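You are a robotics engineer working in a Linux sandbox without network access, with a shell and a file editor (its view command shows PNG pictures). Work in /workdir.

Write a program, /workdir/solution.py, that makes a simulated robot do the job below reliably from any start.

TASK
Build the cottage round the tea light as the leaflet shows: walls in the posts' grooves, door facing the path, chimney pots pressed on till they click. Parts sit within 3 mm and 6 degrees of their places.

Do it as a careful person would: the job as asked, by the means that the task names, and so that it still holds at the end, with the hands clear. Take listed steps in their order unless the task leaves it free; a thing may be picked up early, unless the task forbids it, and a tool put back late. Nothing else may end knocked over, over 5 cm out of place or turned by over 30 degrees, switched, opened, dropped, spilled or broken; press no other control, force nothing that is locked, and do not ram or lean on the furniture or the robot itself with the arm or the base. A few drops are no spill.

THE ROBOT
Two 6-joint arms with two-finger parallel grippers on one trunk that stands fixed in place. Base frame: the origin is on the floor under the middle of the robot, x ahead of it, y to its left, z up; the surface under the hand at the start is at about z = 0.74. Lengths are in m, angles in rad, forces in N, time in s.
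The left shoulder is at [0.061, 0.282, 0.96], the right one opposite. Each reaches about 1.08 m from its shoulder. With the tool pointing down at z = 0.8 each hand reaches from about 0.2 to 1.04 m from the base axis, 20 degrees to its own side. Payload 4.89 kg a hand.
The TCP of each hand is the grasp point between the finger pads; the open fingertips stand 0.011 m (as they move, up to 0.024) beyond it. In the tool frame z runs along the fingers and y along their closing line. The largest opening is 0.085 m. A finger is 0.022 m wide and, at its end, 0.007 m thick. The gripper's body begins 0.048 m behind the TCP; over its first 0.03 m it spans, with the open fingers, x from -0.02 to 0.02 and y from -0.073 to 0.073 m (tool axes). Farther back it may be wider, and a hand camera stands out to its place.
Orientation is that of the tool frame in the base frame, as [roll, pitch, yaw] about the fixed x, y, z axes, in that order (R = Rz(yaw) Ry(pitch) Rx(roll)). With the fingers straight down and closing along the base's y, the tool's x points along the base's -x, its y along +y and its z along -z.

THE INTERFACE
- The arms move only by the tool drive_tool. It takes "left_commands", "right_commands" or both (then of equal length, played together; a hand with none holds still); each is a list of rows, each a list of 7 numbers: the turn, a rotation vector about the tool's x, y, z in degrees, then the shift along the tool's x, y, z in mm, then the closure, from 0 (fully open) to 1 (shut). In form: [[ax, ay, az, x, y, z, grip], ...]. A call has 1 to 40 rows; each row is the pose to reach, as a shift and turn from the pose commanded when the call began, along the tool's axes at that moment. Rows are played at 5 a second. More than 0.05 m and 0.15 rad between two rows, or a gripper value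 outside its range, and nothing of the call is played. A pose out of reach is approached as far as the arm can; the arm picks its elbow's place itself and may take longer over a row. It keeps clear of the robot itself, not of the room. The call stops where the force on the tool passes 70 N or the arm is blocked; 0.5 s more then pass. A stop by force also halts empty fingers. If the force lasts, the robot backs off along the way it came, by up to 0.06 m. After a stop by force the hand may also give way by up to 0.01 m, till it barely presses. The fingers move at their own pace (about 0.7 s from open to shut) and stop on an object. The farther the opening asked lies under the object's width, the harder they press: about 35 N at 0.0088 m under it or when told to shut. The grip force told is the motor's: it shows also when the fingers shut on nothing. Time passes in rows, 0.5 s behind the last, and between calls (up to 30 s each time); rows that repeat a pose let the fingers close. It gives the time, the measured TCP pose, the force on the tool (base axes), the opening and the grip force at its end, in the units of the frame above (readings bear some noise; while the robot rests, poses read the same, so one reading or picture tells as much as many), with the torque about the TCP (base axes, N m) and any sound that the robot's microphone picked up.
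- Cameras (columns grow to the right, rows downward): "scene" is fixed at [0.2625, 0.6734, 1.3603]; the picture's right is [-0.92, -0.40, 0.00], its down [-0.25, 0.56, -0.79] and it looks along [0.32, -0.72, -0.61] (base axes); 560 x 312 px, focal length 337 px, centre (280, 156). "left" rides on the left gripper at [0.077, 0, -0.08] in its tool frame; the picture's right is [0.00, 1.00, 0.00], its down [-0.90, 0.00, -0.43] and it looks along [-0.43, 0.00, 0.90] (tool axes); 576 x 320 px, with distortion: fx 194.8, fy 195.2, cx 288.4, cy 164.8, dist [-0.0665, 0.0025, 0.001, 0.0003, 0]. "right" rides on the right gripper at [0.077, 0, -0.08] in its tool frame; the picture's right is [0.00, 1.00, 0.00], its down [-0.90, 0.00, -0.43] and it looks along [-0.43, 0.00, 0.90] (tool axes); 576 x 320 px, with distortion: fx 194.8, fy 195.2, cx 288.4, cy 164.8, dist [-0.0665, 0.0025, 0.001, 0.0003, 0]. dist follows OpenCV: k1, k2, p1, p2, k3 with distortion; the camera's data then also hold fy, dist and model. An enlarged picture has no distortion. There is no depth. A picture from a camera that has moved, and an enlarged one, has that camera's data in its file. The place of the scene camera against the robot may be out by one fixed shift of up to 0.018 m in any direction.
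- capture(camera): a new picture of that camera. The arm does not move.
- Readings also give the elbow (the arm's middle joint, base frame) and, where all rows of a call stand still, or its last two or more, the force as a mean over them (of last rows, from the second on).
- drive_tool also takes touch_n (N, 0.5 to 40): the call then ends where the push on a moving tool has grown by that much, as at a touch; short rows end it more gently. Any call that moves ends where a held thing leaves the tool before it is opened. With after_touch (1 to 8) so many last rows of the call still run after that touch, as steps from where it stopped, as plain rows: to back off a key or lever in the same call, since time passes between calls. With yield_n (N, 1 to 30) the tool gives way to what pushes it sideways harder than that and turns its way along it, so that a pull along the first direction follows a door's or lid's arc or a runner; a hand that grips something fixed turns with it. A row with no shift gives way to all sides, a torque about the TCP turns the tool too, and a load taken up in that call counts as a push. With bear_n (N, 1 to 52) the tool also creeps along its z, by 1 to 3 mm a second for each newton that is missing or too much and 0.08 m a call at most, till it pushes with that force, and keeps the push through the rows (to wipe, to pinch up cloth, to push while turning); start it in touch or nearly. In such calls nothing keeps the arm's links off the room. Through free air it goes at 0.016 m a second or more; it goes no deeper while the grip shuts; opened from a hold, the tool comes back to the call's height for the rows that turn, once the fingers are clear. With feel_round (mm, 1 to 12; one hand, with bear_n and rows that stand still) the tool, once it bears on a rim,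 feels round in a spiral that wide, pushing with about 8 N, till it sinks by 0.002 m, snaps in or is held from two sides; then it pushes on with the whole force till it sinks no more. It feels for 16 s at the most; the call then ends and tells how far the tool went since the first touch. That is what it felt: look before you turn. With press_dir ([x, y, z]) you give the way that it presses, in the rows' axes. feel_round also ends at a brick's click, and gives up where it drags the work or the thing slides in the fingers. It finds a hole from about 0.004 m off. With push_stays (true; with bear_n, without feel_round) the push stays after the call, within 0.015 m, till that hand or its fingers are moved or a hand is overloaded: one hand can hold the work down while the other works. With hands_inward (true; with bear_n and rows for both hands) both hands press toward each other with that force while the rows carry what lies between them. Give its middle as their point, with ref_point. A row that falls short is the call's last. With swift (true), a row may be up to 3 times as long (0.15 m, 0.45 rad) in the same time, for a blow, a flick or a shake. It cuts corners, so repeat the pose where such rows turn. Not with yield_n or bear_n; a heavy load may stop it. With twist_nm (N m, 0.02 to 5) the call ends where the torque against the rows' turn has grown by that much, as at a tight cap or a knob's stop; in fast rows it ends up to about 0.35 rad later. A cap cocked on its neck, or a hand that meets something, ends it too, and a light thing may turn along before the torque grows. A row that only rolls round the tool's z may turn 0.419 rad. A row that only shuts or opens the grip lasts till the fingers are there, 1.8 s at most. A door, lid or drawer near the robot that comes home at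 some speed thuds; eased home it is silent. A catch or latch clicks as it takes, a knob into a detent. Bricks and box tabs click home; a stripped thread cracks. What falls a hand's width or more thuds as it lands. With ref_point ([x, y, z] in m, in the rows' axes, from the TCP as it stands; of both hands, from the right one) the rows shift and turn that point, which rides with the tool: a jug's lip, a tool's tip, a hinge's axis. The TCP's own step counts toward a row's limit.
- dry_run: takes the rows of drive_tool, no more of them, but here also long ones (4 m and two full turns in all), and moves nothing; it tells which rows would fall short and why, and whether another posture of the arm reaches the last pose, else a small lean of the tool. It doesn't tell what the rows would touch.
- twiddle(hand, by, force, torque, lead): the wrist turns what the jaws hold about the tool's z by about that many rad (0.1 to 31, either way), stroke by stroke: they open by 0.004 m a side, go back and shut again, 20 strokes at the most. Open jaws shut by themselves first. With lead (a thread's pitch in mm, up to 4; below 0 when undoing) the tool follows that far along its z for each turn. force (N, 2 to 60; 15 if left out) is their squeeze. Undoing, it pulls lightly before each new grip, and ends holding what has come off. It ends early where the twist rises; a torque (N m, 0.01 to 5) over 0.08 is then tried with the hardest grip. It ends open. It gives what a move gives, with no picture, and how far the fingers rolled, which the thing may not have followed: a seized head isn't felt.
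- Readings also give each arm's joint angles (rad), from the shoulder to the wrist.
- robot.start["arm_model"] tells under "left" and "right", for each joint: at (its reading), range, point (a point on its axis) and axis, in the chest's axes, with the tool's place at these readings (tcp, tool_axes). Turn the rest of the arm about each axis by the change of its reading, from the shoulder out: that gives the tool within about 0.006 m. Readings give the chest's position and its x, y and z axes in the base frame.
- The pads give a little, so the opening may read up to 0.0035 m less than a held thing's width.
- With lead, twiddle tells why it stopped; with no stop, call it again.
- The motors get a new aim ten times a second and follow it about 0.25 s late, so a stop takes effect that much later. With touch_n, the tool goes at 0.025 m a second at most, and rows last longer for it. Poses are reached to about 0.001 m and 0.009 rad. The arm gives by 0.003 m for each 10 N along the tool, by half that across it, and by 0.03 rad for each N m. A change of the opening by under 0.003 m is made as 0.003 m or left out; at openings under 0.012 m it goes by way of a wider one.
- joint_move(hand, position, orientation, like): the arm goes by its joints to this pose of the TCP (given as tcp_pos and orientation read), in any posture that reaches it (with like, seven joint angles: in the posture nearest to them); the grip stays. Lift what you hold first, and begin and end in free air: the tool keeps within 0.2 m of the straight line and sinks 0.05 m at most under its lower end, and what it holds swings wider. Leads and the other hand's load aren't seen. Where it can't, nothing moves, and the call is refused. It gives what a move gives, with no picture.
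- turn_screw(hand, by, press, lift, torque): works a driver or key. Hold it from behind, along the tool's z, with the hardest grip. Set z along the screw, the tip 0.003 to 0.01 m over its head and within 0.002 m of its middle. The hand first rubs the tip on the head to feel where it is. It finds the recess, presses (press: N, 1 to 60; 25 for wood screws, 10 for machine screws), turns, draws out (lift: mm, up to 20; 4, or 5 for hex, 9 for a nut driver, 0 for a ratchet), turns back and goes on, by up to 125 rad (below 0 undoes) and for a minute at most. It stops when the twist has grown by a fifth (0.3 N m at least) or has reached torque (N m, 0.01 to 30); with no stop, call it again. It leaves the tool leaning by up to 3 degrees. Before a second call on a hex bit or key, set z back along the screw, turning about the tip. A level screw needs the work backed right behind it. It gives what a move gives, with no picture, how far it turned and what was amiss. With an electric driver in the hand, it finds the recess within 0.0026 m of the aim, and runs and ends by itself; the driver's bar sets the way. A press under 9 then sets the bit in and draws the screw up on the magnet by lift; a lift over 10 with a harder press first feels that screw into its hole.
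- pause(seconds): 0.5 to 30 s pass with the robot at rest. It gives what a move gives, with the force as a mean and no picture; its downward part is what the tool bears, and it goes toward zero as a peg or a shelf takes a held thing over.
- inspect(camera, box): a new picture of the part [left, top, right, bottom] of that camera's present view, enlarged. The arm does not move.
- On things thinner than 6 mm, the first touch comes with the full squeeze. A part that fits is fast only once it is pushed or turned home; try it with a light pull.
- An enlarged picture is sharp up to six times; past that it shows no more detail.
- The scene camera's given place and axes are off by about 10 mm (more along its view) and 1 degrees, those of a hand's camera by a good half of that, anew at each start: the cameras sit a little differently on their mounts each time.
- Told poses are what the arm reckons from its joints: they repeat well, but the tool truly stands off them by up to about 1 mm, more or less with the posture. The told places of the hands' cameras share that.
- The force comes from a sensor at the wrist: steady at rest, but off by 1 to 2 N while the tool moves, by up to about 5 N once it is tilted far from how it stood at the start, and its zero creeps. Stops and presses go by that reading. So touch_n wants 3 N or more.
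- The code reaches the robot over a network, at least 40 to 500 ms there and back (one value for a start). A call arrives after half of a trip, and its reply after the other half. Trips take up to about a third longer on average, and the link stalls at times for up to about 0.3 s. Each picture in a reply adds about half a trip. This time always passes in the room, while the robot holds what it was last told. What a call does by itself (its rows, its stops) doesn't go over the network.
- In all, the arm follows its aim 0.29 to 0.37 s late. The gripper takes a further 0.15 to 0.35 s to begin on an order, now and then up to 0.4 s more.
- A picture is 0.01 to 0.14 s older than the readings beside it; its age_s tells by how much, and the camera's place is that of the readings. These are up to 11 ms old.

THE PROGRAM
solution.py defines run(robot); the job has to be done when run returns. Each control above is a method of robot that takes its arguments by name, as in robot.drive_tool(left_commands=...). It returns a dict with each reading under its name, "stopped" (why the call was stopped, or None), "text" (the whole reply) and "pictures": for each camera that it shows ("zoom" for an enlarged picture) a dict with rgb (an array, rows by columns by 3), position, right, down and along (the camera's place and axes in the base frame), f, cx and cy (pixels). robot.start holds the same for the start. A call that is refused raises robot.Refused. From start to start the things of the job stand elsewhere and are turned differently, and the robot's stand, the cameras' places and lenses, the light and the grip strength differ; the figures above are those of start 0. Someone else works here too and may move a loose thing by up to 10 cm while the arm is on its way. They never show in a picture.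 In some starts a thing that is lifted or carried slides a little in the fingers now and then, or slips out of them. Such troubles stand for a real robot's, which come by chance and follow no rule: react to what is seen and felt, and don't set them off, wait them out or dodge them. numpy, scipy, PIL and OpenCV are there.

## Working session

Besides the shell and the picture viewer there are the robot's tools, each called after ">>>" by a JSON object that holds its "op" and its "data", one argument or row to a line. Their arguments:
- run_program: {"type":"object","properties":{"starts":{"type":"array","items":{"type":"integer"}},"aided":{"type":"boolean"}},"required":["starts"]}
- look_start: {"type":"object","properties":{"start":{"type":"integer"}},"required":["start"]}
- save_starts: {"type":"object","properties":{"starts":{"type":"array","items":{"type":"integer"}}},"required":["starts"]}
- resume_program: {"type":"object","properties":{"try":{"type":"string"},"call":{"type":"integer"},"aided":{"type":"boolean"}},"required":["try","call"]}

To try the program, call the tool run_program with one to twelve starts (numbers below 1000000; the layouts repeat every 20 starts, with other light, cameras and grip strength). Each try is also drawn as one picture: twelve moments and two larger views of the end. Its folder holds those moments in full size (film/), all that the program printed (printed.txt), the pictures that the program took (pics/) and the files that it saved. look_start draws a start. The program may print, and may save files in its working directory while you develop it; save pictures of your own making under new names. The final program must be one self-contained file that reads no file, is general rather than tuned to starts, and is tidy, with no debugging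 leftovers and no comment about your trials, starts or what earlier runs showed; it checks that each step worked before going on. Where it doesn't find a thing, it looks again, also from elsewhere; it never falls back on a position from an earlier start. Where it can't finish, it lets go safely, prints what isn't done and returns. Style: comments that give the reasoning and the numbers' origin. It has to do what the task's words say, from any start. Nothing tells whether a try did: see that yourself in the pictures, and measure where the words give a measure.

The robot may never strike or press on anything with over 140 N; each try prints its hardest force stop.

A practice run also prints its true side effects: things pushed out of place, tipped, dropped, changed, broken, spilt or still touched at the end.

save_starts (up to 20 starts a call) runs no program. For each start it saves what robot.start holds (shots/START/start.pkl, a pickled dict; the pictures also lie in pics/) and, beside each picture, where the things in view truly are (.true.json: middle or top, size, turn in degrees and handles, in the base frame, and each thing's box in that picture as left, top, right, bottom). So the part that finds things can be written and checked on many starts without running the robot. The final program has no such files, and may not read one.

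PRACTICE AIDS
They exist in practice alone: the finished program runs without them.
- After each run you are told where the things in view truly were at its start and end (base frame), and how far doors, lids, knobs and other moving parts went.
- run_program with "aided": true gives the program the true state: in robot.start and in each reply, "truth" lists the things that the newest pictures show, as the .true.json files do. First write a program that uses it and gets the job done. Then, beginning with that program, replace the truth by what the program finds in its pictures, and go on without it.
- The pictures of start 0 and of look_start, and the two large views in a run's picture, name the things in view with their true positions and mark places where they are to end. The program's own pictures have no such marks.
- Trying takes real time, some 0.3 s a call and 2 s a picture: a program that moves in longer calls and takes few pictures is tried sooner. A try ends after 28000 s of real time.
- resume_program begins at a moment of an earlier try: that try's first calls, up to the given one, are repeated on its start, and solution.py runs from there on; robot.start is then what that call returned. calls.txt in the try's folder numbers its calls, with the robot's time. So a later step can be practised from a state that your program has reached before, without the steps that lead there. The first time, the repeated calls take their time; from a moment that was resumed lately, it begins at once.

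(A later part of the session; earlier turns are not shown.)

```bash
cd /workdir && wc -l src/*.py && cat build.sh && cat src/a_geometry.py src/b_kit.py
```

```text
   224 src/a_geometry.py
   126 src/b_kit.py
   348 src/c_vision.py
   212 src/d_arm.py
   246 src/e_parts.py
   177 src/f_room.py
   181 src/g_search.py
   199 src/h_grasp.py
   413 src/i_job.py
  2126 total
#!/bin/bash
# build.sh dev|final
cd /workdir
if [ "$1" = final ]; then cat src/*.py | grep -vE '^\s*note\(' > solution.py; else cat src/*.py dev.py > solution.py; fi
python3 -m py_compile solution.py && wc -l solution.py
import copy
import functools
import heapq
import itertools

import cv2
import numpy as np
from scipy import ndimage
from scipy.optimize import least_squares
from scipy.sparse.csgraph import dijkstra
from scipy.spatial import ConvexHull
from scipy.spatial.transform import Rotation

MM = 0.001
UP = np.array([0.0, 0.0, 1.0])
HERE = np.eye(4)  # the pose of what is fixed in the work frame


class Trouble(Exception):
    """A step did not work out; the text says what was seen or felt."""


class Gone(Trouble):
    """A part is not where it was thought to be."""


# ---------------------------------------------------------------- poses (4 x 4 matrices, metres)

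def pose(rot=np.eye(3), at=(0, 0, 0)):
    t = np.eye(4)
    t[:3, :3], t[:3, 3] = rot, at
    return t


def shift(x=0.0, y=0.0, z=0.0):
    return pose(at=(x, y, z))


def rot_of(vector):
    return cv2.Rodrigues(np.array(vector, float))[0]


def vector_of(rot):
    return Rotation.from_matrix(rot[:3, :3]).as_rotvec()


def turn(axis, degrees):
    return pose(rot_of(np.eye(3)["xyz".index(axis)] * np.radians(degrees)))


def inverse(t):
    return pose(t[:3, :3].T, -t[:3, :3].T @ t[:3, 3])


def carry(t, points):
    return np.asarray(points) @ t[:3, :3].T + t[:3, 3]


def nudged(t, x, pivot):
    """t shifted by x[:3] and turned by the rotation vector x[3:] about the point pivot."""
    rot = rot_of(x[3:6])
    return pose(rot, pivot + x[:3] - rot @ pivot) @ t


def unit(v):
    return v / np.maximum(np.linalg.norm(v, axis=-1, keepdims=True), 1e-12)


def angle_between(a, b):
    return np.degrees(np.arccos(np.clip(unit(a) @ unit(b), -1, 1)))


def rot_onto(a, b):
    """The shortest rotation that takes direction a to direction b."""
    axis = np.cross(a, b)
    if np.linalg.norm(axis) < 1e-9:
        axis = np.cross(a, [0.6, 0.8, 0.0])
    return rot_of(unit(axis) * np.radians(angle_between(a, b)))


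def heading(t):
    return np.degrees(np.arctan2(t[1, 0], t[0, 0]))


def wrapped(degrees):
    return (degrees + 180.0) % 360.0 - 180.0


# ---------------------------------------------------------------- shapes

class Solid:
    """A convex body, as corners, bounding planes and the directions of its edges."""

    def __init__(self, corners_mm):
        self.corners = np.array(corners_mm, float) * MM
        hull = ConvexHull(self.corners)
        planes = np.unique(hull.equations.round(7), axis=0)
        self.normals, self.offsets = planes[:, :3], planes[:, 3]
        creases = np.cross(hull.equations[:, None, :3], hull.equations[hull.neighbors, :3])
        creases = unit(creases[np.linalg.norm(creases, axis=2) > 1e-3])
        self.edges = np.unique((creases * np.sign(creases @ [3.1, 1.7, 1])[:, None]).round(3), axis=0)
        self.middle = (self.corners.min(0) + self.corners.max(0)) / 2
        self.radius = np.linalg.norm(self.corners - self.middle, axis=1).max()

    def distance(self, points):
        """Distance to the farthest plane: never more than the true one, negative inside."""
        return (points @ self.normals.T + self.offsets).max(1)

    def gap(self, other, t, enough):
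        """The widest slab that fits between this body and the other one, which stands at t."""
        corners, rot = carry(t, other.corners), t[:3, :3]
        found = ((corners @ self.normals.T).min(0) + self.offsets).max()
        if found < enough:
            crossed = np.cross(self.edges[:, None], other.edges @ rot.T).reshape(-1, 3)
            axes = np.vstack([other.normals @ rot.T, unit(crossed[crossed.any(1)])])
            mine, theirs = self.corners @ axes.T, corners @ axes.T
            found = max(found, (mine.min(0) - theirs.max(0)).max(), (theirs.min(0) - mine.max(0)).max())
        return found

    def hides(self, points, eye, margin):
        """Which sight lines from eye to the points pass through the body, grown by margin."""
        start = self.normals @ eye + self.offsets - margin
        slope = (points - eye) @ self.normals.T
        slope[np.abs(slope) < 1e-12] = 1e-12
        cut = -start / slope
        enter = np.where(slope < 0, cut, 0.0).max(1)
        leave = np.where(slope > 0, cut, 1.0).min(1)
        return np.maximum(enter, 0.0) < np.minimum(leave, 1.0)


def box(xs, ys, zs):
    return Solid(list(itertools.product(xs, ys, zs)))


def drum(*profile, at=(0, 0)):
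    """A convex turned body from (radius, height) pairs in mm."""
    a = np.arange(20) * np.pi / 10
    return Solid([(at[0] + r * c, at[1] + r * s, z)
                  for r, z in profile for c, s in zip(np.cos(a), np.sin(a))])


def loop(outline, z):
    """The edges of a level polygon."""
    return [((*a, z), (*b, z)) for a, b in zip(outline, outline[1:] + outline[:1])]


def oblong(half_x, half_y, x=0.0, y=0.0):
    return [(x + i * half_x, y + j * half_y) for i, j in ((-1, -1), (1, -1), (1, 1), (-1, 1))]


def prism(outline, low, high):
    return loop(outline, low) + loop(outline, high) + [((*p, low), (*p, high)) for p in outline]


class Shape:
    """A rigid thing: convex solids for collisions and hiding, and the edges that a camera sees.

    Edges are straight lines, circles (x, y, radius, z) and the outlines of cone pieces
    (x, y, radius, z, radius, z), all in mm in the thing's own frame.
    """

    def __init__(self, solids, lines=(), circles=(), cones=()):
        self.solids = solids
        self.lines = np.array(lines, float).reshape(-1, 2, 3) * MM
        self.circles = np.array(circles, float).reshape(-1, 4) * MM
        self.cones = np.array(cones, float).reshape(-1, 6) * MM
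        self.corners = np.vstack([s.corners for s in solids])
        self.middle = (self.corners.min(0) + self.corners.max(0)) / 2
        self.radius = np.linalg.norm(self.corners - self.middle, axis=1).max()
        self.middles = np.array([s.middle for s in solids])
        self.radii = np.array([s.radius for s in solids])

    def clearance(self, t, things, enough):
        """The least gap, up to enough, between this shape at t and the (shape, pose) things."""
        for other, at in things:
            here = inverse(at) @ t
            if np.linalg.norm(carry(here, self.middle) - other.middle) > self.radius + other.radius + enough:
                continue
            middles = carry(here, self.middles)
            for solid in other.solids:
                for i in np.flatnonzero(solid.distance(middles) - self.radii < enough):
                    enough = min(enough, solid.gap(self.solids[i], here, enough))
        return enough

    def hides(self, points, eye, margin):
        hidden = np.zeros(len(points), bool)
        rays = unit(points - eye)
        for solid in self.solids:
            near = np.linalg.norm(np.cross(rays, solid.middle - eye), axis=1) < solid.radius + margin
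            if near.any():
                hidden[near] |= solid.hides(points[near], eye, margin)
        return hidden

    def edge_points(self, eye, spacing):
        """Points along the edges that show from eye, and the edges' directions there."""
        lines = list(self.lines)
        for x, y, r0, z0, r1, z1 in self.cones:
            # The outline runs where the cone's normal is square to the sight line.
            reach = np.hypot(eye[0] - x, eye[1] - y)
            cosine = (r0 + (r1 - r0) * (eye[2] - z0) / (z1 - z0)) / max(reach, 1e-9)
            for side in (-1, 1) if abs(cosine) < 1 else ():
                a = np.arctan2(eye[1] - y, eye[0] - x) + side * np.arccos(cosine)
                lines.append(np.array([(x + r * np.cos(a), y + r * np.sin(a), z)
                                       for r, z in ((r0, z0), (r1, z1))]))
        points, along = [], []
        for a, b in lines:
            n = max(1, round(np.linalg.norm(b - a) / spacing))
            points.append(a + np.outer((np.arange(n) + 0.5) / n, b - a))
            along.append(np.tile(unit(b - a), (n, 1)))
        for x, y, r, z in self.circles:
            a = np.linspace(0, 2 * np.pi, max(8, round(2 * np.pi * r / spacing)), endpoint=False)
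            points.append(np.c_[x + r * np.cos(a), y + r * np.sin(a), np.full(len(a), z)])
            along.append(np.c_[-np.sin(a), np.cos(a), np.zeros(len(a))])
        points, along = np.vstack(points), np.vstack(along)
        shown = ~self.hides(points, eye, -0.12 * MM)
        return points[shown], along[shown]


def turned(profile, circles=()):
    """A turned part from its outline, (radius, height) pairs from the foot up."""
    pieces = [(a, b) for a, b in zip(profile, profile[1:]) if b[1] > a[1]]
    return Shape([drum(a, b) for a, b in pieces],
                 circles=[(0, 0, r, z) for r, z in circles],
                 cones=[(0, 0, *a, *b) for a, b in pieces])


# ---------------------------------------------------------------- the kit and the hand
# All sizes are in mm and were measured on the parts with the hand cameras. Every part has its
# origin in the middle of the face that it rests on in the cottage, with z up.

# The base: origin in the middle of its top, the path runs out towards -x.
BASE_HIGH = 15
BOARD_HIGH = 11
HOUSE_X = 26
SOCKETS = [(HOUSE_X + 38 * i, 46 * j) for i in (1, -1) for j in (1, -1)]
TREE_SOCKET = (-68, -46)
# The sockets' dark mouths lie 1.2 mm down, under a chamfer.
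BASE = Shape([box((-91.7, 91.7), (-71.7, 71.7), (-BASE_HIGH, -1.5))],
             lines=loop(oblong(91.7, 71.7), 0) + loop(oblong(4.35, 4.35, *TREE_SOCKET), -1.2)
             + [e for x, y in SOCKETS for e in loop(oblong(5.25, 5.25, x, y), -1.2)])

# A post has grooves in its +x and +y faces and a square peg under its shoulder.
GROOVE = 2.65
POST_HIGH = 75
POST_OUTLINE = [(-9, -9), (9, -9), (9, -GROOVE), (4, -GROOVE), (4, GROOVE), (9, GROOVE), (9, 9),
                (GROOVE, 9), (GROOVE, 4), (-GROOVE, 4), (-GROOVE, 9), (-9, 9)]
POST = Shape([box(xs, ys, (0, POST_HIGH)) for xs, ys in
              (((-9, 4), (-9, 4)), ((-9, 9), (-9, -GROOVE)), ((-9, -GROOVE), (-9, 9)),
               ((GROOVE, 9), (GROOVE, 9)))] + [box((-5, 5), (-5, 5), (-11, 0))],
             lines=prism(POST_OUTLINE, 0, POST_HIGH) + prism(oblong(5, 5), -9, 0))

WALL_HIGH = 74


def wall_shape(half, panel=None):
    """A wall runs along its x. panel is the (half width, foot, top) of its door or window."""
    lines = prism(oblong(half, 2), 0, WALL_HIGH)
    if panel:
        x, low, high = panel
        corners = [(-x, low), (-x, high), (x, high), (x, low)]
        sides = list(zip(corners, corners[1:] + corners[:1]))[:4 if low else 3]
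        lines += [((a[0], y, a[1]), (b[0], y, b[1])) for a, b in sides for y in (-2, 2)]
    return Shape([box((-half, half), (-2, 2), (0, WALL_HIGH))], lines=lines)


PLAIN, WINDOW, DOOR = wall_shape(41), wall_shape(33, (14, 18.5, 55.5)), wall_shape(41, (13, 0, 46.4))

# The roof: ridge along x. Its frame hangs 5 mm down round the posts; origin on the ceiling.
RIDGE_FOOT, RIDGE_TOP = 42.8, 57
STUD_X = 44
ROOF = Shape([box((-53.5, 53.5), (-62, 62), (-5, 5)),
              Solid([(x, s * y, z) for x in (-55.5, 55.5) for s in (-1, 1)
                     for y, z in ((64.5, 4.5), (63.5, 3), (7, RIDGE_FOOT))]),
              box((-56.5, 56.5), (-6.9, 6.9), (RIDGE_FOOT - 1, RIDGE_TOP))]
             + [drum((2.8, RIDGE_TOP), (2.8, 64.5), (1.3, 68), at=(x, 0)) for x in (-STUD_X, STUD_X)],
             lines=prism(oblong(56.5, 6.9), RIDGE_FOOT, RIDGE_TOP) + loop(oblong(53.5, 62), -5)
             + [((x, s * 6.9, RIDGE_FOOT), (x, s * 61, 6.8)) for x in (-55.5, 55.5) for s in (-1, 1)],
             circles=[(x, 0, 2.8, RIDGE_TOP) for x in (-STUD_X, STUD_X)],
             cones=[(x, 0, 2.8, RIDGE_TOP, 2.8, 64.5) for x in (-STUD_X, STUD_X)])

POT_HIGH = 21.7
POT = turned([(8.8, 0), (8.5, 18), (9.15, 18), (9.15, POT_HIGH)],
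             circles=[(8.8, 0), (3.2, 0), (9.15, 18), (9.15, POT_HIGH), (5.9, POT_HIGH)])
LIGHT = turned([(18.3, 0), (18.4, 18), (2.5, 18), (4.9, 25), (2.9, 31), (0.7, 36.3)],
               circles=[(18.3, 0), (18.4, 18)])
TREE = turned([(4, -10), (4, 0), (7.5, 0), (7.5, 8), (14, 8), (14, 20), (10, 30), (11.5, 30),
               (6, 44), (7.7, 44), (0.7, 60)], circles=[(7.5, 0), (14, 8)])


# The board holds the base, a rack of posts, slots for the walls and an empty stand. The leaflet
# leans behind it and is loose, so nothing may brush it.
BOARD_Z, TABLE_Z = -BASE_HIGH, -BASE_HIGH - BOARD_HIGH
RACK = [(x, -140, -3) for x in (-90, -32, 26, 84)]
SLOTS = [(x, 158, BOARD_Z) for x in (-110, -35, 45, 110)]
TABLE = Shape([box((-900, 900), (-1200, 1200), (-200, TABLE_Z)),
               box((-155, 155), (-380, 380), (-200, BOARD_Z))])
BOARD = Shape([box((-153, 153), (-378, 378), (BOARD_Z - 1, BOARD_Z))])
PATH = Shape([Solid([(x, y + side, z) for x, y in ((-92, 16), (-8, -3)) for side in (-16, 16) for z in (-1, 0)])])
PLATE = Shape([box((-91.7, 91.7), (-71.7, 71.7), (BOARD_Z, 0))])
HOLDERS = Shape([drum((23, 0), (23, 6), at=(HOUSE_X, 0)),
                 box((-105, 99), (-154, -126), (BOARD_Z, -3)),
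                 box((20, 40), (-335, -315), (BOARD_Z, -3))]
                + [box((i * 68, i * 99), (j * 48, j * 79), (BOARD_Z, -3))
                   for i in (-1, 1) for j in (-1, 1)]
                + [box((x - 8, x + 8), (y - 47, y + 47), (BOARD_Z, -3)) for x, y, _ in SLOTS])
LEAFLET = Shape([Solid([(x, y, z) for y in (-210, 210)
                        for x, z in ((160, TABLE_Z), (345, 240), (350, 240), (350, TABLE_Z))])])
# Past the board's ends lie other people's things: tall ones at the back, low ones at the front.
NEIGHBOURS = Shape([box((20, 400), (-1200, -452), (TABLE_Z, 95)),
                    box((150, 400), (-1200, -500), (TABLE_Z, 250)),
                    box((-170, 20), (-1200, -505), (TABLE_Z, -10)),
                    box((-140, 80), (425, 700), (TABLE_Z, 20)),
                    box((80, 400), (400, 700), (TABLE_Z, 50))])


def finger_tip(gap):
    """How far the fingertips stand beyond the TCP: they swing on links 57 mm long."""
    return np.sqrt(0.057 ** 2 - (gap / 2 - 0.006) ** 2) - 0.0327


def lowest_point(t, gap):
    """The lowest point of the pads with the tool at t, taken midway between the two."""
    outline = hand_shape(gap).solids[1].corners * (1, 0, 1)
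    points = carry(t, outline)
    return points[points[:, 2] < points[:, 2].min() + 0.01 * MM].mean(0)


def hand_shape(gap, in_view=False):
    """The hand in the tool frame with the fingers so far apart; or just what its camera sees."""
    return _hand_shape(round(gap / MM) / 2, in_view)


@functools.cache
def _hand_shape(half, in_view):
    tip = finger_tip(2 * half * MM) / MM
    solids = [box((-21, 21), (-41, 41), (-100, -46))]
    for s in (-1, 1):
        pad = [(x * w, s * y, z) for x in (-1, 1) for y in (half, half + 7)
               for w, z in ((6.5, tip), (9.8, tip - 1.5), (11, tip - 5), (11, tip - 38))]
        links = [(x, s * y, z) for x in (-19, 19) for y, z in
                 ((half + 2, tip - 42), (half + 14, tip - 37), (half + 34, tip - 44),
                  (half + 37, tip - 54), (61 + half / 4, -60 - half / 2), (64 + half / 4, -95), (10, -95))]
        back = box((-8, 8), (s * (half + 7), s * (half + 14)), (tip - 42, tip - 6))
        solids += [Solid(pad), Solid(links), back]
    if not in_view:
        camera = [(x, y, z) for y in (-22, 22) for x, z in
                  ((62, -91), (82, -80), (98, -112), (80, -121), (38, -130), (38, -118))]
        solids += [drum((39, -240), (39, -94)), box((-58, -28), (-19, 19), (-129, -80)),
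                   Solid(camera)]
    return Shape(solids)
```

```bash
cd /workdir && cat src/c_vision.py src/d_arm.py
```

```text
# ---------------------------------------------------------------- pictures

def camera_pose(picture):
    axes = np.c_[picture["right"], picture["down"], picture["along"]]
    return pose(Rotation.from_matrix(axes).as_matrix(), picture["position"])


class View:
    """An undistorted picture of a hand camera, with what stood in front of the camera."""

    def __init__(self, picture, arm, gap, rival=()):
        self.rgb = picture["rgb"].astype(np.float32)
        self.smooth = cv2.GaussianBlur(self.rgb, (0, 0), 0.7)
        self.size = np.array(self.rgb.shape[1::-1])
        self.f = picture["f"]
        self.centre = np.array([picture["cx"], picture["cy"]]) - 0.5  # as array indices
        self.arm, self.gap, self.rival = arm, gap, list(rival)
        self.reckoned = camera_pose(picture) @ inverse(arm.told_mount)
        self.mend = np.eye(4)  # see anchor()

    @property
    def tool(self):
        return self.mend @ self.arm.frame @ self.reckoned

    @property
    def camera(self):
        return self.tool @ self.arm.mount

    def colour(self):
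        """Hue (0 red, 90 yellow, 135 green) and strength, which is 0 on the board, lit or not."""
        r, g, b = np.moveaxis(np.log((self.smooth + 3) / self.arm.grey), 2, 0)
        return np.degrees(np.arctan2(g - b, r - g)), np.hypot(r - g, g - b)

    def scale(self, point):
        """Pixels per metre at that point."""
        return self.f / max(carry(inverse(self.camera), point)[2], 0.02)

    def pixels(self, in_camera):
        return self.centre + self.f * in_camera[..., :2] / np.maximum(in_camera[..., 2:], 1e-3)

    def project(self, points):
        return self.pixels(carry(inverse(self.camera), points))

    def ray(self, pixel):
        return unit(self.camera[:3, :3] @ np.r_[(np.asarray(pixel) - self.centre) / self.f, 1.0])

    def at_height(self, pixel, z):
        eye, ray = self.camera[:3, 3], self.ray(pixel)
        return eye + ray * (z - eye[2]) / min(ray[2], -0.05)

    def inside(self, pixels, border=0):
        return ((pixels >= border) & (pixels <= self.size - 1 - border)).all(-1)

    def sample(self, image, pixels):
        grid = pixels.astype(np.float32)
        return cv2.remap(image, grid[..., 0], grid[..., 1], cv2.INTER_LINEAR,
                         borderMode=cv2.BORDER_REPLICATE)

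    def outline(self, things, margin=0.0):
        """The pixels that the (shape, pose) things cover, each grown by margin."""
        mask = np.zeros(self.rgb.shape[:2], np.uint8)
        for shape, t in things:
            seen = inverse(self.camera) @ t
            for solid in shape.solids:
                corners = carry(seen, solid.corners + margin * np.sign(solid.corners - solid.middle))
                if corners[:, 2].max() > 10 * MM:
                    corners[:, 2] = np.maximum(corners[:, 2], 10 * MM)
                    hull = cv2.convexHull(np.round(self.pixels(corners) * 4).astype(np.int32))
                    cv2.fillConvexPoly(mask, hull, 1, shift=2)
        return mask.astype(bool)

    def blockers(self):
        """The camera's own fingers and the other hand, as (shape, pose)."""
        return [(hand_shape(self.gap, True), self.tool)] + self.rival

    def hands(self):
        return self.outline(self.blockers(), 1 * MM)


# ---------------------------------------------------------------- fitting a shape to edges

STEP = 0.5  # px between samples across an edge
FAINT = 0.02  # relative change of colour per px that counts as half an edge; grain gives less


class Edges:
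    """What one picture shows across each of a shape's edges, for one assumed pose."""

    def __init__(self, view, shape, seen, others, reach):
        eye = inverse(seen)[:3, 3]
        self.scale = view.f / np.linalg.norm(eye - shape.middle)  # px per m
        points, along = shape.edge_points(eye, max(5 / self.scale, shape.radius / 30))
        in_camera = carry(seen, points)
        pixels = view.pixels(in_camera)
        tangents = view.pixels(carry(seen, points + along * 0.1 * MM)) - pixels
        # An edge seen end-on has no direction in the picture.
        keep = view.inside(pixels, 3) & (np.linalg.norm(tangents, axis=1) > 0.02 * MM * self.scale)
        camera = view.camera
        for other, t in view.blockers() + list(others):
            local = inverse(t) @ camera
            if keep.any():
                keep[keep] = ~other.hides(carry(local, in_camera[keep]), local[:3, 3], 0.3 * MM)
        self.view, self.points, self.pixels = view, points[keep], pixels[keep]
        tangents = unit(tangents[keep])
        self.normals = tangents[:, ::-1] * (-1, 1)
        half = int(np.clip(reach * self.scale, 3, 60) / STEP)
        self.offsets = np.arange(-half, half + 1) * STEP
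        self.slope = self.strength = np.zeros((0, len(self.offsets)))
        if keep.any():
            across = np.arange(-half - 1, half + 2) * STEP
            grid = self.pixels[:, None] + across[:, None] * self.normals[:, None]
            colours = sum(view.sample(view.smooth, grid + k * tangents[:, None])
                          for k in (-2, -1, 0, 1, 2)) / 5
            self.slope = np.linalg.norm(colours[:, 2:] - colours[:, :-2], axis=2) / (2 * STEP)
            contrast = self.slope / (np.linalg.norm(colours[:, 1:-1], axis=2) + 40)
            self.strength = contrast ** 2 / (contrast ** 2 + FAINT ** 2)

    def moved(self, seen):
        """How far the edges move across themselves (px) when the shape is seen so."""
        return ((self.view.pixels(carry(seen, self.points)) - self.pixels) * self.normals).sum(1)

    def peaks(self):
        """Strength at the sharpest point of each picture edge (else 0), and its exact offset."""
        g = np.pad(self.slope, ((0, 0), (1, 1)), constant_values=np.inf)
        left, mid, right = g[:, :-2], g[:, 1:-1], g[:, 2:]
        # Sharpening rings an edge with weaker ones up to 3 px away.
        top = (mid >= left) & (mid > right) & (mid > 0.5 * ndimage.maximum_filter1d(mid, 13, axis=1))
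        with np.errstate(all="ignore"):
            fine = np.where(top, 0.5 * (left - right) / (left - 2 * mid + right), 0.0)
        return np.where(top, self.strength, 0.0), self.offsets + STEP * fine


class Fit:
    """Result of fit(): the parameters, their standard errors, and the share of edge found."""

    def __init__(self, x, error, support, count):
        self.x, self.error, self.support, self.count = x, error, support, count


def fit(sights, spread, search=True, start=None):
    """Finds the parameters x, about 0 within spread, that lay shapes' edges on the pictures'.

    A sight is (view, shape, seen, others): seen(x) is the shape's pose in that camera's frame,
    others are (shape, pose) that may hide it. Parameters with spread 0 stay as they are.
    """
    spread = np.asarray(spread, float)
    free = np.flatnonzero(spread)
    x = np.zeros(len(spread)) if start is None else np.array(start, float)
    rng = np.random.default_rng(0)
    result = Fit(x, spread, 0.0, 0)

    def linearise(width):
        rows = []
        for view, shape, seen, others in sights:
            here = seen(x)
            steps = [seen(x + 0.01 * spread * np.eye(len(x))[i]) for i in free]
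            travel = np.sqrt(sum(((carry(s, shape.corners[::3]) - carry(here, shape.corners[::3]))
                                  ** 2).sum(1).max() for s in steps)) * 100
            edges = Edges(view, shape, here, others, width * travel)
            if len(edges.points):
                rows.append((edges, np.stack([edges.moved(s) for s in steps], 1) * 100))
        return rows

    # First a wide random search, narrowed round by round, so that no near edge misleads the fit.
    for width in (1.0, 0.35) if search else ():
        rows = linearise(2 * width)
        if not rows:
            return result
        best, cloud = np.zeros((1, len(free))), np.eye(len(free)) * width
        for blur in (0.2, 0.1, 0.05, 0.03):
            tries = np.vstack([best, best[rng.integers(len(best), size=1200)]
                               + rng.normal(size=(1200, len(free))) @ cloud])
            score = -0.004 * ((tries + x[free] / spread[free]) ** 2).sum(1)
            total = sum(len(edges.points) for edges, _ in rows)
            for edges, jacobian in rows:
                soft = max(1.0, blur * width * np.median(np.linalg.norm(jacobian, axis=1))) / STEP
                strength = edges.peaks()[0]
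                field = np.zeros_like(strength)
                for k in range(-int(2.5 * soft), int(2.5 * soft) + 1):
                    field = np.maximum(field, ndimage.shift(strength, (0, k), order=0)
                                       * np.exp(-0.5 * (k / soft) ** 2))
                at = np.rint(tries @ jacobian.T / STEP).astype(int) + field.shape[1] // 2
                at = np.clip(at, 0, field.shape[1] - 1)
                score += field[np.arange(len(field)), at].sum(1) / total
            best = tries[np.argsort(-score)[:25]]
            cloud = np.linalg.cholesky(0.25 * np.cov(best.T).reshape(len(free), -1)
                                       + (0.5 * blur * width) ** 2 * np.eye(len(free))).T
        x[free] += best[0] * spread[free]

    # Then least squares on the nearest edges, with the odd ones weighted down.
    for gate in (2.5, 1.5, 1.0):
        rows = linearise(0.0)
        if not rows:
            return result
        peaks = [edges.peaks() for edges, _ in rows]
        jacobian = np.vstack([j for _, j in rows])
        step = np.zeros(len(free))
        for _ in range(6):
            miss, weight = [], []
            for (edges, j), (strength, offset) in zip(rows, peaks):
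                off = offset - (j @ step)[:, None]
                liking = strength * np.exp(-0.5 * (off / gate) ** 2)
                pick = np.arange(len(off)), liking.argmax(1)
                miss.append(off[pick])
                weight.append(liking[pick])
            miss, weight = np.concatenate(miss), np.concatenate(weight)
            # Neighbouring points err alike, so a point counts as if good to 1 px only.
            normal = jacobian.T @ (jacobian * weight[:, None]) + np.eye(len(free))
            step += np.linalg.solve(normal, jacobian.T @ (weight * miss) - step - x[free] / spread[free])
        x[free] += step * spread[free]
        error = np.zeros(len(x))
        error[free] = np.sqrt(np.diag(np.linalg.inv(normal))) * spread[free]
        result = Fit(x, error, weight.mean(), len(weight))
    return result


def fit_pose(views, shape, guess, spread, others=(), axes=None, give=0.0):
    """Refines a pose; spread is 3 shifts (mm) and 3 turns (degrees).

    The shifts run along the frame axes and the turns go about it; left out, that is the shape's
    own frame moved to its middle. give (mm) is how far each later view may be off the first.
    """
    axes = guess @ pose(at=shape.middle) if axes is None else axes
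    local = inverse(axes) @ guess

    def placed(x):
        return axes @ pose(rot_of(x[3:6]), x[:3]) @ local

    def seen(back, i, x):
        return back @ shift(*x[3 + 3 * i:6 + 3 * i] * (i > 0)) @ placed(x)

    sights = [(view, shape, functools.partial(seen, inverse(view.camera), i), others)
              for i, view in enumerate(views)]
    result = fit(sights, np.r_[np.array(spread[:3]) * MM, np.radians(spread[3:]),
                               [give * MM] * (3 * len(views) - 3)])
    result.pose = placed(result.x)
    return result


def anchor(view, landmarks, others):
    """Shifts a view so that the (shape, pose) landmarks show where they are known to be.

    An arm errs by a millimetre or so. What is then measured in this view is right against the
    landmarks all the same. Returns the share of their edges that was found.
    """
    back = inverse(view.camera)
    sights = [(view, shape, lambda x, t=t: back @ shift(*-x) @ t,
               [other for other in others if other[1] is not t]) for shape, t in landmarks]
    result = fit(sights, [1.2 * MM] * 3)
    if result.support > 0.4:
        view.mend = shift(*result.x) @ view.mend
    return result.support


# ---------------------------------------------------------------- the base, and the camera's mount

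def blobs(mask, least):
    """The connected patches of a mask with at least so many pixels, largest first."""
    count, labels, stats, _ = cv2.connectedComponentsWithStats(mask.astype(np.uint8))
    order = sorted(range(1, count), key=lambda i: -stats[i, cv2.CC_STAT_AREA])
    return [labels == i for i in order if stats[i, cv2.CC_STAT_AREA] >= least]


def centroid(mask):
    return np.argwhere(mask).mean(0)[::-1]


def lawns(view):
    """Green patches with their holes filled. Warm light leaves no other thing's green over red."""
    r, g, b = np.moveaxis(view.smooth, 2, 0)
    green = ndimage.binary_opening((g > r * 1.02) & (g > b * 1.2) & (g > 25), iterations=1)
    return [ndimage.binary_fill_holes(m) for m in blobs(green, 300)]


def spot_base(view, table_z):
    """The base's rough pose from one picture, or None: a green oblong of its size with a path."""
    z = table_z + (BOARD_HIGH + BASE_HIGH) * MM
    for lawn in lawns(view):
        rim = max(cv2.findContours(lawn.astype(np.uint8), cv2.RETR_EXTERNAL, cv2.CHAIN_APPROX_NONE)[0],
                  key=len)[:, 0]
        ground = np.array([view.at_height(p, z)[:2] for p in rim], np.float32)
        middle, sides, angle = cv2.minAreaRect(ground / np.float32(MM))
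        if abs(max(sides) - 187) > 22 or abs(min(sides) - 147) > 20:
            continue
        whole = cv2.fillConvexPoly(np.zeros(lawn.shape, np.uint8), cv2.convexHull(rim), 1)
        blue = view.smooth[..., 2]
        stones = ndimage.binary_erosion(whole, iterations=2) & (blue > 1.7 * np.median(blue[lawn]))
        if stones.sum() < 0.01 * lawn.sum():
            continue
        t = shift(*np.array(middle) * MM, z) @ turn("z", angle + 90 * (sides[1] > sides[0]))
        path = carry(inverse(t), view.at_height(centroid(stones), z))
        return t if path[0] < 0 else t @ turn("z", 180)
    return None


def calibrate(views):
    """Finds how the camera truly sits on the hand, and sets the arm's work frame on the base.

    The views show the base from differently turned and tilted hands. Only the true mount makes
    them all agree. The sockets' dark spots give the first answer and all edges the final one.
    """
    arm, origin = views[0].arm, np.zeros(3)
    sockets = np.array([(x, y, -1.2) for x, y in SOCKETS + [TREE_SOCKET]]) * MM
    pairs = []
    for view in views:
        seen = np.zeros(view.rgb.shape[:2], bool)
        for lawn in lawns(view)[:1]:
            green = view.smooth[..., 1]
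            seen = ndimage.binary_erosion(lawn, iterations=3) & (green < 0.68 * np.median(green[lawn]))
        for spot in blobs(seen & ~view.hands(), 15):
            miss = np.linalg.norm(sockets - view.at_height(centroid(spot), 0.0), axis=1)
            if miss.min() < 25 * MM:
                pairs.append((view, sockets[miss.argmin()], centroid(spot)))
    if len(pairs) < 3 * len(views):
        raise Trouble("too few of the base's sockets show")

    def mount(x):
        return arm.told_mount @ nudged(np.eye(4), x[:6], origin)

    def base(x):
        return nudged(np.eye(4), np.r_[x[6:9], 0, 0, x[9]], origin)

    def seen(view, x):
        return inverse(view.tool @ mount(x)) @ base(x)

    # The mount is said to be off by some 6 mm and 0.6 degrees.
    spread = np.array([0.008] * 3 + [0.012] * 3 + [0.02, 0.02, 0.02, 0.1])
    rough = least_squares(
        lambda x: np.concatenate([v.pixels(carry(seen(v, x), p)) - q for v, p, q in pairs] + [x / spread]),
        np.zeros(10), loss="soft_l1", x_scale=spread)
    result = fit([(v, BASE, functools.partial(seen, v), []) for v in views], spread,
                 search=False, start=rough.x)
    if result.support < 0.6:
        raise Trouble("the pictures of the base do not agree")
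    arm.mount, arm.frame = mount(result.x), inverse(base(result.x)) @ arm.frame

    # The board round the base is a neutral grey, which gives this camera's colour cast.
    round_base = np.array([(x, y, -BASE_HIGH) for x in range(-145, 146, 5) for y in range(-120, 121, 5)
                           if abs(x) > 110 or abs(y) > 90]) * MM
    greys = []
    for view in views:
        pixels = view.project(round_base)
        greys.append(view.sample(view.smooth, pixels[view.inside(pixels)][None])[0] + 1)
    greys = np.vstack(greys)
    arm.grey = np.median(greys / greys[:, 1:2], axis=0)


# ---------------------------------------------------------------- an arm

DOWN = pose(np.diag([-1.0, 1.0, -1.0]))  # fingers down, the camera on the robot's side
WIDEST = 0.085
LINK_RADIUS = 0.072  # takes in the wrist's housings and the forearm
ROW, TURN_ROW = 0.04, 7.5  # m and degrees a row in free air; the robot allows 0.05 and 8.6


def lifted(t, height):
    return shift(z=height) @ t


def blend(a, b, extra_turn, step, turn_step):
    """Poses from a (left out) to b: lean and yaw change evenly, the yaw by extra_turn more."""
    leans = [vector_of(rot_onto(-UP, t[:3, 2])) for t in (a, b)]
    yaws = [heading(pose(rot_of(-lean)) @ t @ DOWN) for lean, t in zip(leans, (a, b))]
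    swing = wrapped(yaws[1] - yaws[0]) + extra_turn
    turning = abs(swing) + np.degrees(np.linalg.norm(leans[1] - leans[0]))
    count = max(1, int(np.ceil(max(np.linalg.norm(b[:3, 3] - a[:3, 3]) / step, turning / turn_step))))
    return [pose(rot_of(leans[0] + k * (leans[1] - leans[0])), a[:3, 3] + k * (b[:3, 3] - a[:3, 3]))
            @ turn("z", yaws[0] + k * swing) @ DOWN for k in np.arange(1, count + 1) / count]


class Arm:
    """One arm with its hand and camera. All poses that it takes and gives are in the work frame.

    Each arm errs in its own way, so each has its own idea of where that frame lies.
    """

    def __init__(self, robot, side):
        self.robot, self.side = robot, side
        self.sign = 1 if side == "left" else -1
        self.frame = np.eye(4)  # takes the robot's base frame to the work frame
        self.clicks = 0  # how many it has heard
        self.read(robot.start)
        self.commanded = self.reckoned
        self.closure = 0.0
        self.lens = robot.start["pictures"][side]
        self.told_mount = self.mount = inverse(self.reckoned) @ camera_pose(self.lens)
        self.grey = np.ones(3)
        self.held = None  # (part, its pose in the tool frame)
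        self.twin = None  # the other arm

        model = robot.start["arm_model"][side]
        point, axis = np.array(model["point"]), np.array(model["axis"])
        chest = pose(np.transpose(robot.start["chest axes"]), robot.start["chest position"])
        self.shoulder = chest @ pose(at=point[0])
        self.upper = np.linalg.norm(np.cross(point[3] - point[1], axis[1]))
        self.fore = np.linalg.norm(np.cross(point[4] - point[3], axis[1]))
        self.inward = (point[5] - point[0]) @ axis[1]
        self.knuckle = abs((point[6] - point[5]) @ axis[5])
        self.length = abs((model["tcp"] - point[5]) @ axis[6])

    def read(self, reply):
        self.reply = reply
        rot = Rotation.from_euler("xyz", reply[self.side + "_orientation"]).as_matrix()
        self.reckoned = pose(rot, reply[self.side + "_tcp_pos"])
        self.gap = reply[self.side + "_finger_gap"]
        self.clicks += "snap" in str(reply.get("heard"))

    @property
    def tool(self):
        return self.frame @ self.reckoned

    @property
    def aim(self):
        return self.frame @ self.commanded

    @property
    def load(self):
        return self.held and (self.held[0].kind.shape, self.held[1])

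    @property
    def force(self):
        return self.frame[:3, :3] @ self.reply[self.side + "_wrist_force"]

    def posture(self, t):
        """(elbow's bend, wrist's roll, points along the arm) for the tool at t; None out of reach.

        The limits keep some way off the stretched elbow, the roll's stops at 175 degrees and the
        wrist's dead point, where the tool lies along the elbow's axis.
        """
        shoulder = self.frame @ self.shoulder
        x, y, z, tcp = (inverse(shoulder) @ t)[:3].T
        wrist = tcp - self.length * z
        radius = max(np.hypot(wrist[0], wrist[1]), 0.2)
        azimuth = np.arctan2(wrist[1], wrist[0]) - np.arcsin(self.inward / radius)
        out = np.array([np.cos(azimuth), np.sin(azimuth), 0.0])
        across = np.array([-out[1], out[0], 0.0])
        onward = unit((z @ out) * UP - z[2] * out)
        knuckle = wrist - self.knuckle * onward
        far, high = knuckle @ out, knuckle[2]
        cosine = (far ** 2 + high ** 2 - self.upper ** 2 - self.fore ** 2) / (2 * self.upper * self.fore)
        bend = np.arccos(np.clip(cosine, -1, 1))
        roll = np.degrees(np.arctan2(y @ onward, -x @ onward))
        if not 0.22 < bend < 2.7 or abs(roll) > 168 or abs(z @ across) > 0.9 or radius < 0.25:
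            return None
        rise = np.arctan2(high, far) + np.arctan2(self.fore * np.sin(bend), self.upper + self.fore * cosine)
        elbow = self.upper * (np.cos(rise) * out + np.sin(rise) * UP)
        outer = knuckle - self.inward * across
        points = [wrist, (wrist + knuckle) / 2, knuckle, (knuckle + outer) / 2]
        return bend, roll, carry(shoulder, np.vstack([points, np.linspace(outer, elbow, 7)]))

    def within_reach(self, t, pivot):
        """t, leant towards the shoulder about pivot as far as it takes to reach it with ease."""
        axis = unit(np.cross(pivot - (self.frame @ self.shoulder)[:3, 3], UP))
        for lean in range(0, 46, 5):
            leant = nudged(t, np.r_[0, 0, 0, axis * np.radians(lean)], pivot)
            posture = self.posture(leant)
            if posture and posture[0] > 0.45:
                return leant
        return None

    def drive(self, path, whole=False, **options):
        """Plays the poses as rows; returns why the robot stopped, or None.

        The motors' aim moves in steps of 1 mm along the tool's axes. With whole, the rows are
        rounded to them, so that a straight push does not start with a stray step sideways.
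        """
        while len(path):
            back, rows = inverse(self.aim), []
            for t in path[:40]:
                step = back @ t
                swing, travel = np.degrees(vector_of(step)), step[:3, 3] / MM
                if rows and np.linalg.norm(swing) > 150:
                    break
                rows.append(np.r_[swing, travel.round() if whole else travel, self.closure])
            try:
                reply = self.robot.drive_tool(**{self.side + "_commands": np.array(rows).tolist()}, **options)
            except self.robot.Refused as refusal:
                raise Trouble(f"a move was refused: {refusal}") from refusal
            self.read(reply)
            stopped = reply["stopped"] or ("out of reach" if "out of reach" in reply["text"] else None)
            last = pose(rot_of(np.radians(rows[-1][:3])), rows[-1][3:6] * MM)
            self.commanded = self.reckoned if stopped else self.commanded @ last
            # Fingers that get as far as they were told have nothing between them.
            empty = self.gap < WIDEST * (1 - self.closure) + 1.5 * MM
            if self.held and (empty or "left the tool" in str(stopped)):
                (part, grip), self.held = self.held, None
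                part.last = (self.tool @ grip)[:3, 3]
                raise Gone(f"the {part.kind.name} slipped out of the fingers")
            if stopped:
                return stopped
            path = path[len(rows):]
        return None

    def correct(self, target):
        """A short move after which the tool reads target, given how far it is off its aim now."""
        goal = self.aim @ inverse(self.tool) @ target
        self.drive(blend(self.aim, goal, 0, ROW / 4, TURN_ROW / 2) + [goal])

    def stand_in(self, t, gap, held=None):
        """A copy of the arm to plan with, whose hand is at t."""
        double = copy.copy(self)
        double.commanded = double.reckoned = inverse(self.frame) @ t
        double.gap, double.held = gap, held
        return double

    def slide(self, travel, step, **options):
        """Moves straight by the vector travel, in rows of that length."""
        count = max(1, round(np.linalg.norm(travel) / step))
        return self.drive([pose(at=travel * k / count) @ self.aim for k in range(1, count + 1)],
                          whole=True, **options)

    def set_gap(self, gap):
        self.closure = float(np.clip(1 - gap / WIDEST, 0, 1))
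        self.drive([self.aim])

    def settle(self, target, point):
        """Brings the point, given in the tool frame, as near as can be to where target has it.

        The aim moves in steps of 1 mm and 0.5 degrees, but the readings are ten times finer. A
        step of tilt swings a far point by part of a millimetre, and so serves as a vernier.
        """
        for _ in range(5):
            miss = inverse(self.tool) @ target
            wanted, level = np.degrees(vector_of(miss)), self.tool[:2, :3]
            best = []
            for about_x, about_y, along_z in itertools.product((0, -1, 1), repeat=3):
                swing = (np.round(wanted * 2) + (about_x, about_y, 0)) / 2
                rot = rot_of(np.radians(swing))
                needed = (carry(miss, point) - rot @ point) / MM
                options = np.round(needed) + [(i, 0, along_z) for i in (0, -1, 1)]
                for travel in options:
                    cost = (np.sum((level @ (travel - needed)) ** 2) + 0.02 * np.sum((travel - needed) ** 2)
                            + 0.15 * np.sum((swing - wanted) ** 2))
                    moves = swing.any() or travel.any()
                    best.append((cost + 0.03 * moves, moves, pose(rot, travel * MM)))
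            _, moves, step = min(best, key=lambda option: option[0])
            if not moves:
                break
            stopped = self.drive(blend(self.aim, self.aim @ step, 0, 0.01, 3) + [self.aim @ step])
            if stopped:
                return stopped
        return None

    def look(self, points, margin=8 * MM):
        """An enlarged picture that takes in the points, with a margin round them."""
        lens = self.lens
        seen = carry(inverse(self.tool @ self.mount), np.atleast_2d(points))
        flat = seen[:, :2] / np.maximum(seen[:, 2:], 0.02)
        rim = margin / np.median(seen[:, 2])
        corners = np.clip([flat.min(0) - rim, flat.max(0) + rim], -1.8, 1.8)
        corners *= 1 + lens.get("dist", [0])[0] * (corners ** 2).sum(1, keepdims=True) * 0.8
        corners = corners * lens["f"] + (lens["cx"], lens["cy"])
        full = np.array(lens["rgb"].shape[1::-1])
        size = full * np.clip(((corners[1] - corners[0]) / full).max(), 1 / 6, 1)
        low = np.clip(corners.mean(0) - size / 2, 0, full - size)
        reply = self.robot.inspect(camera=self.side, box=[int(round(v)) for v in (*low, *(low + size))])
        return View(reply["pictures"]["zoom"], self, self.gap, [(hand_shape(self.twin.gap), self.twin.tool)])
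```

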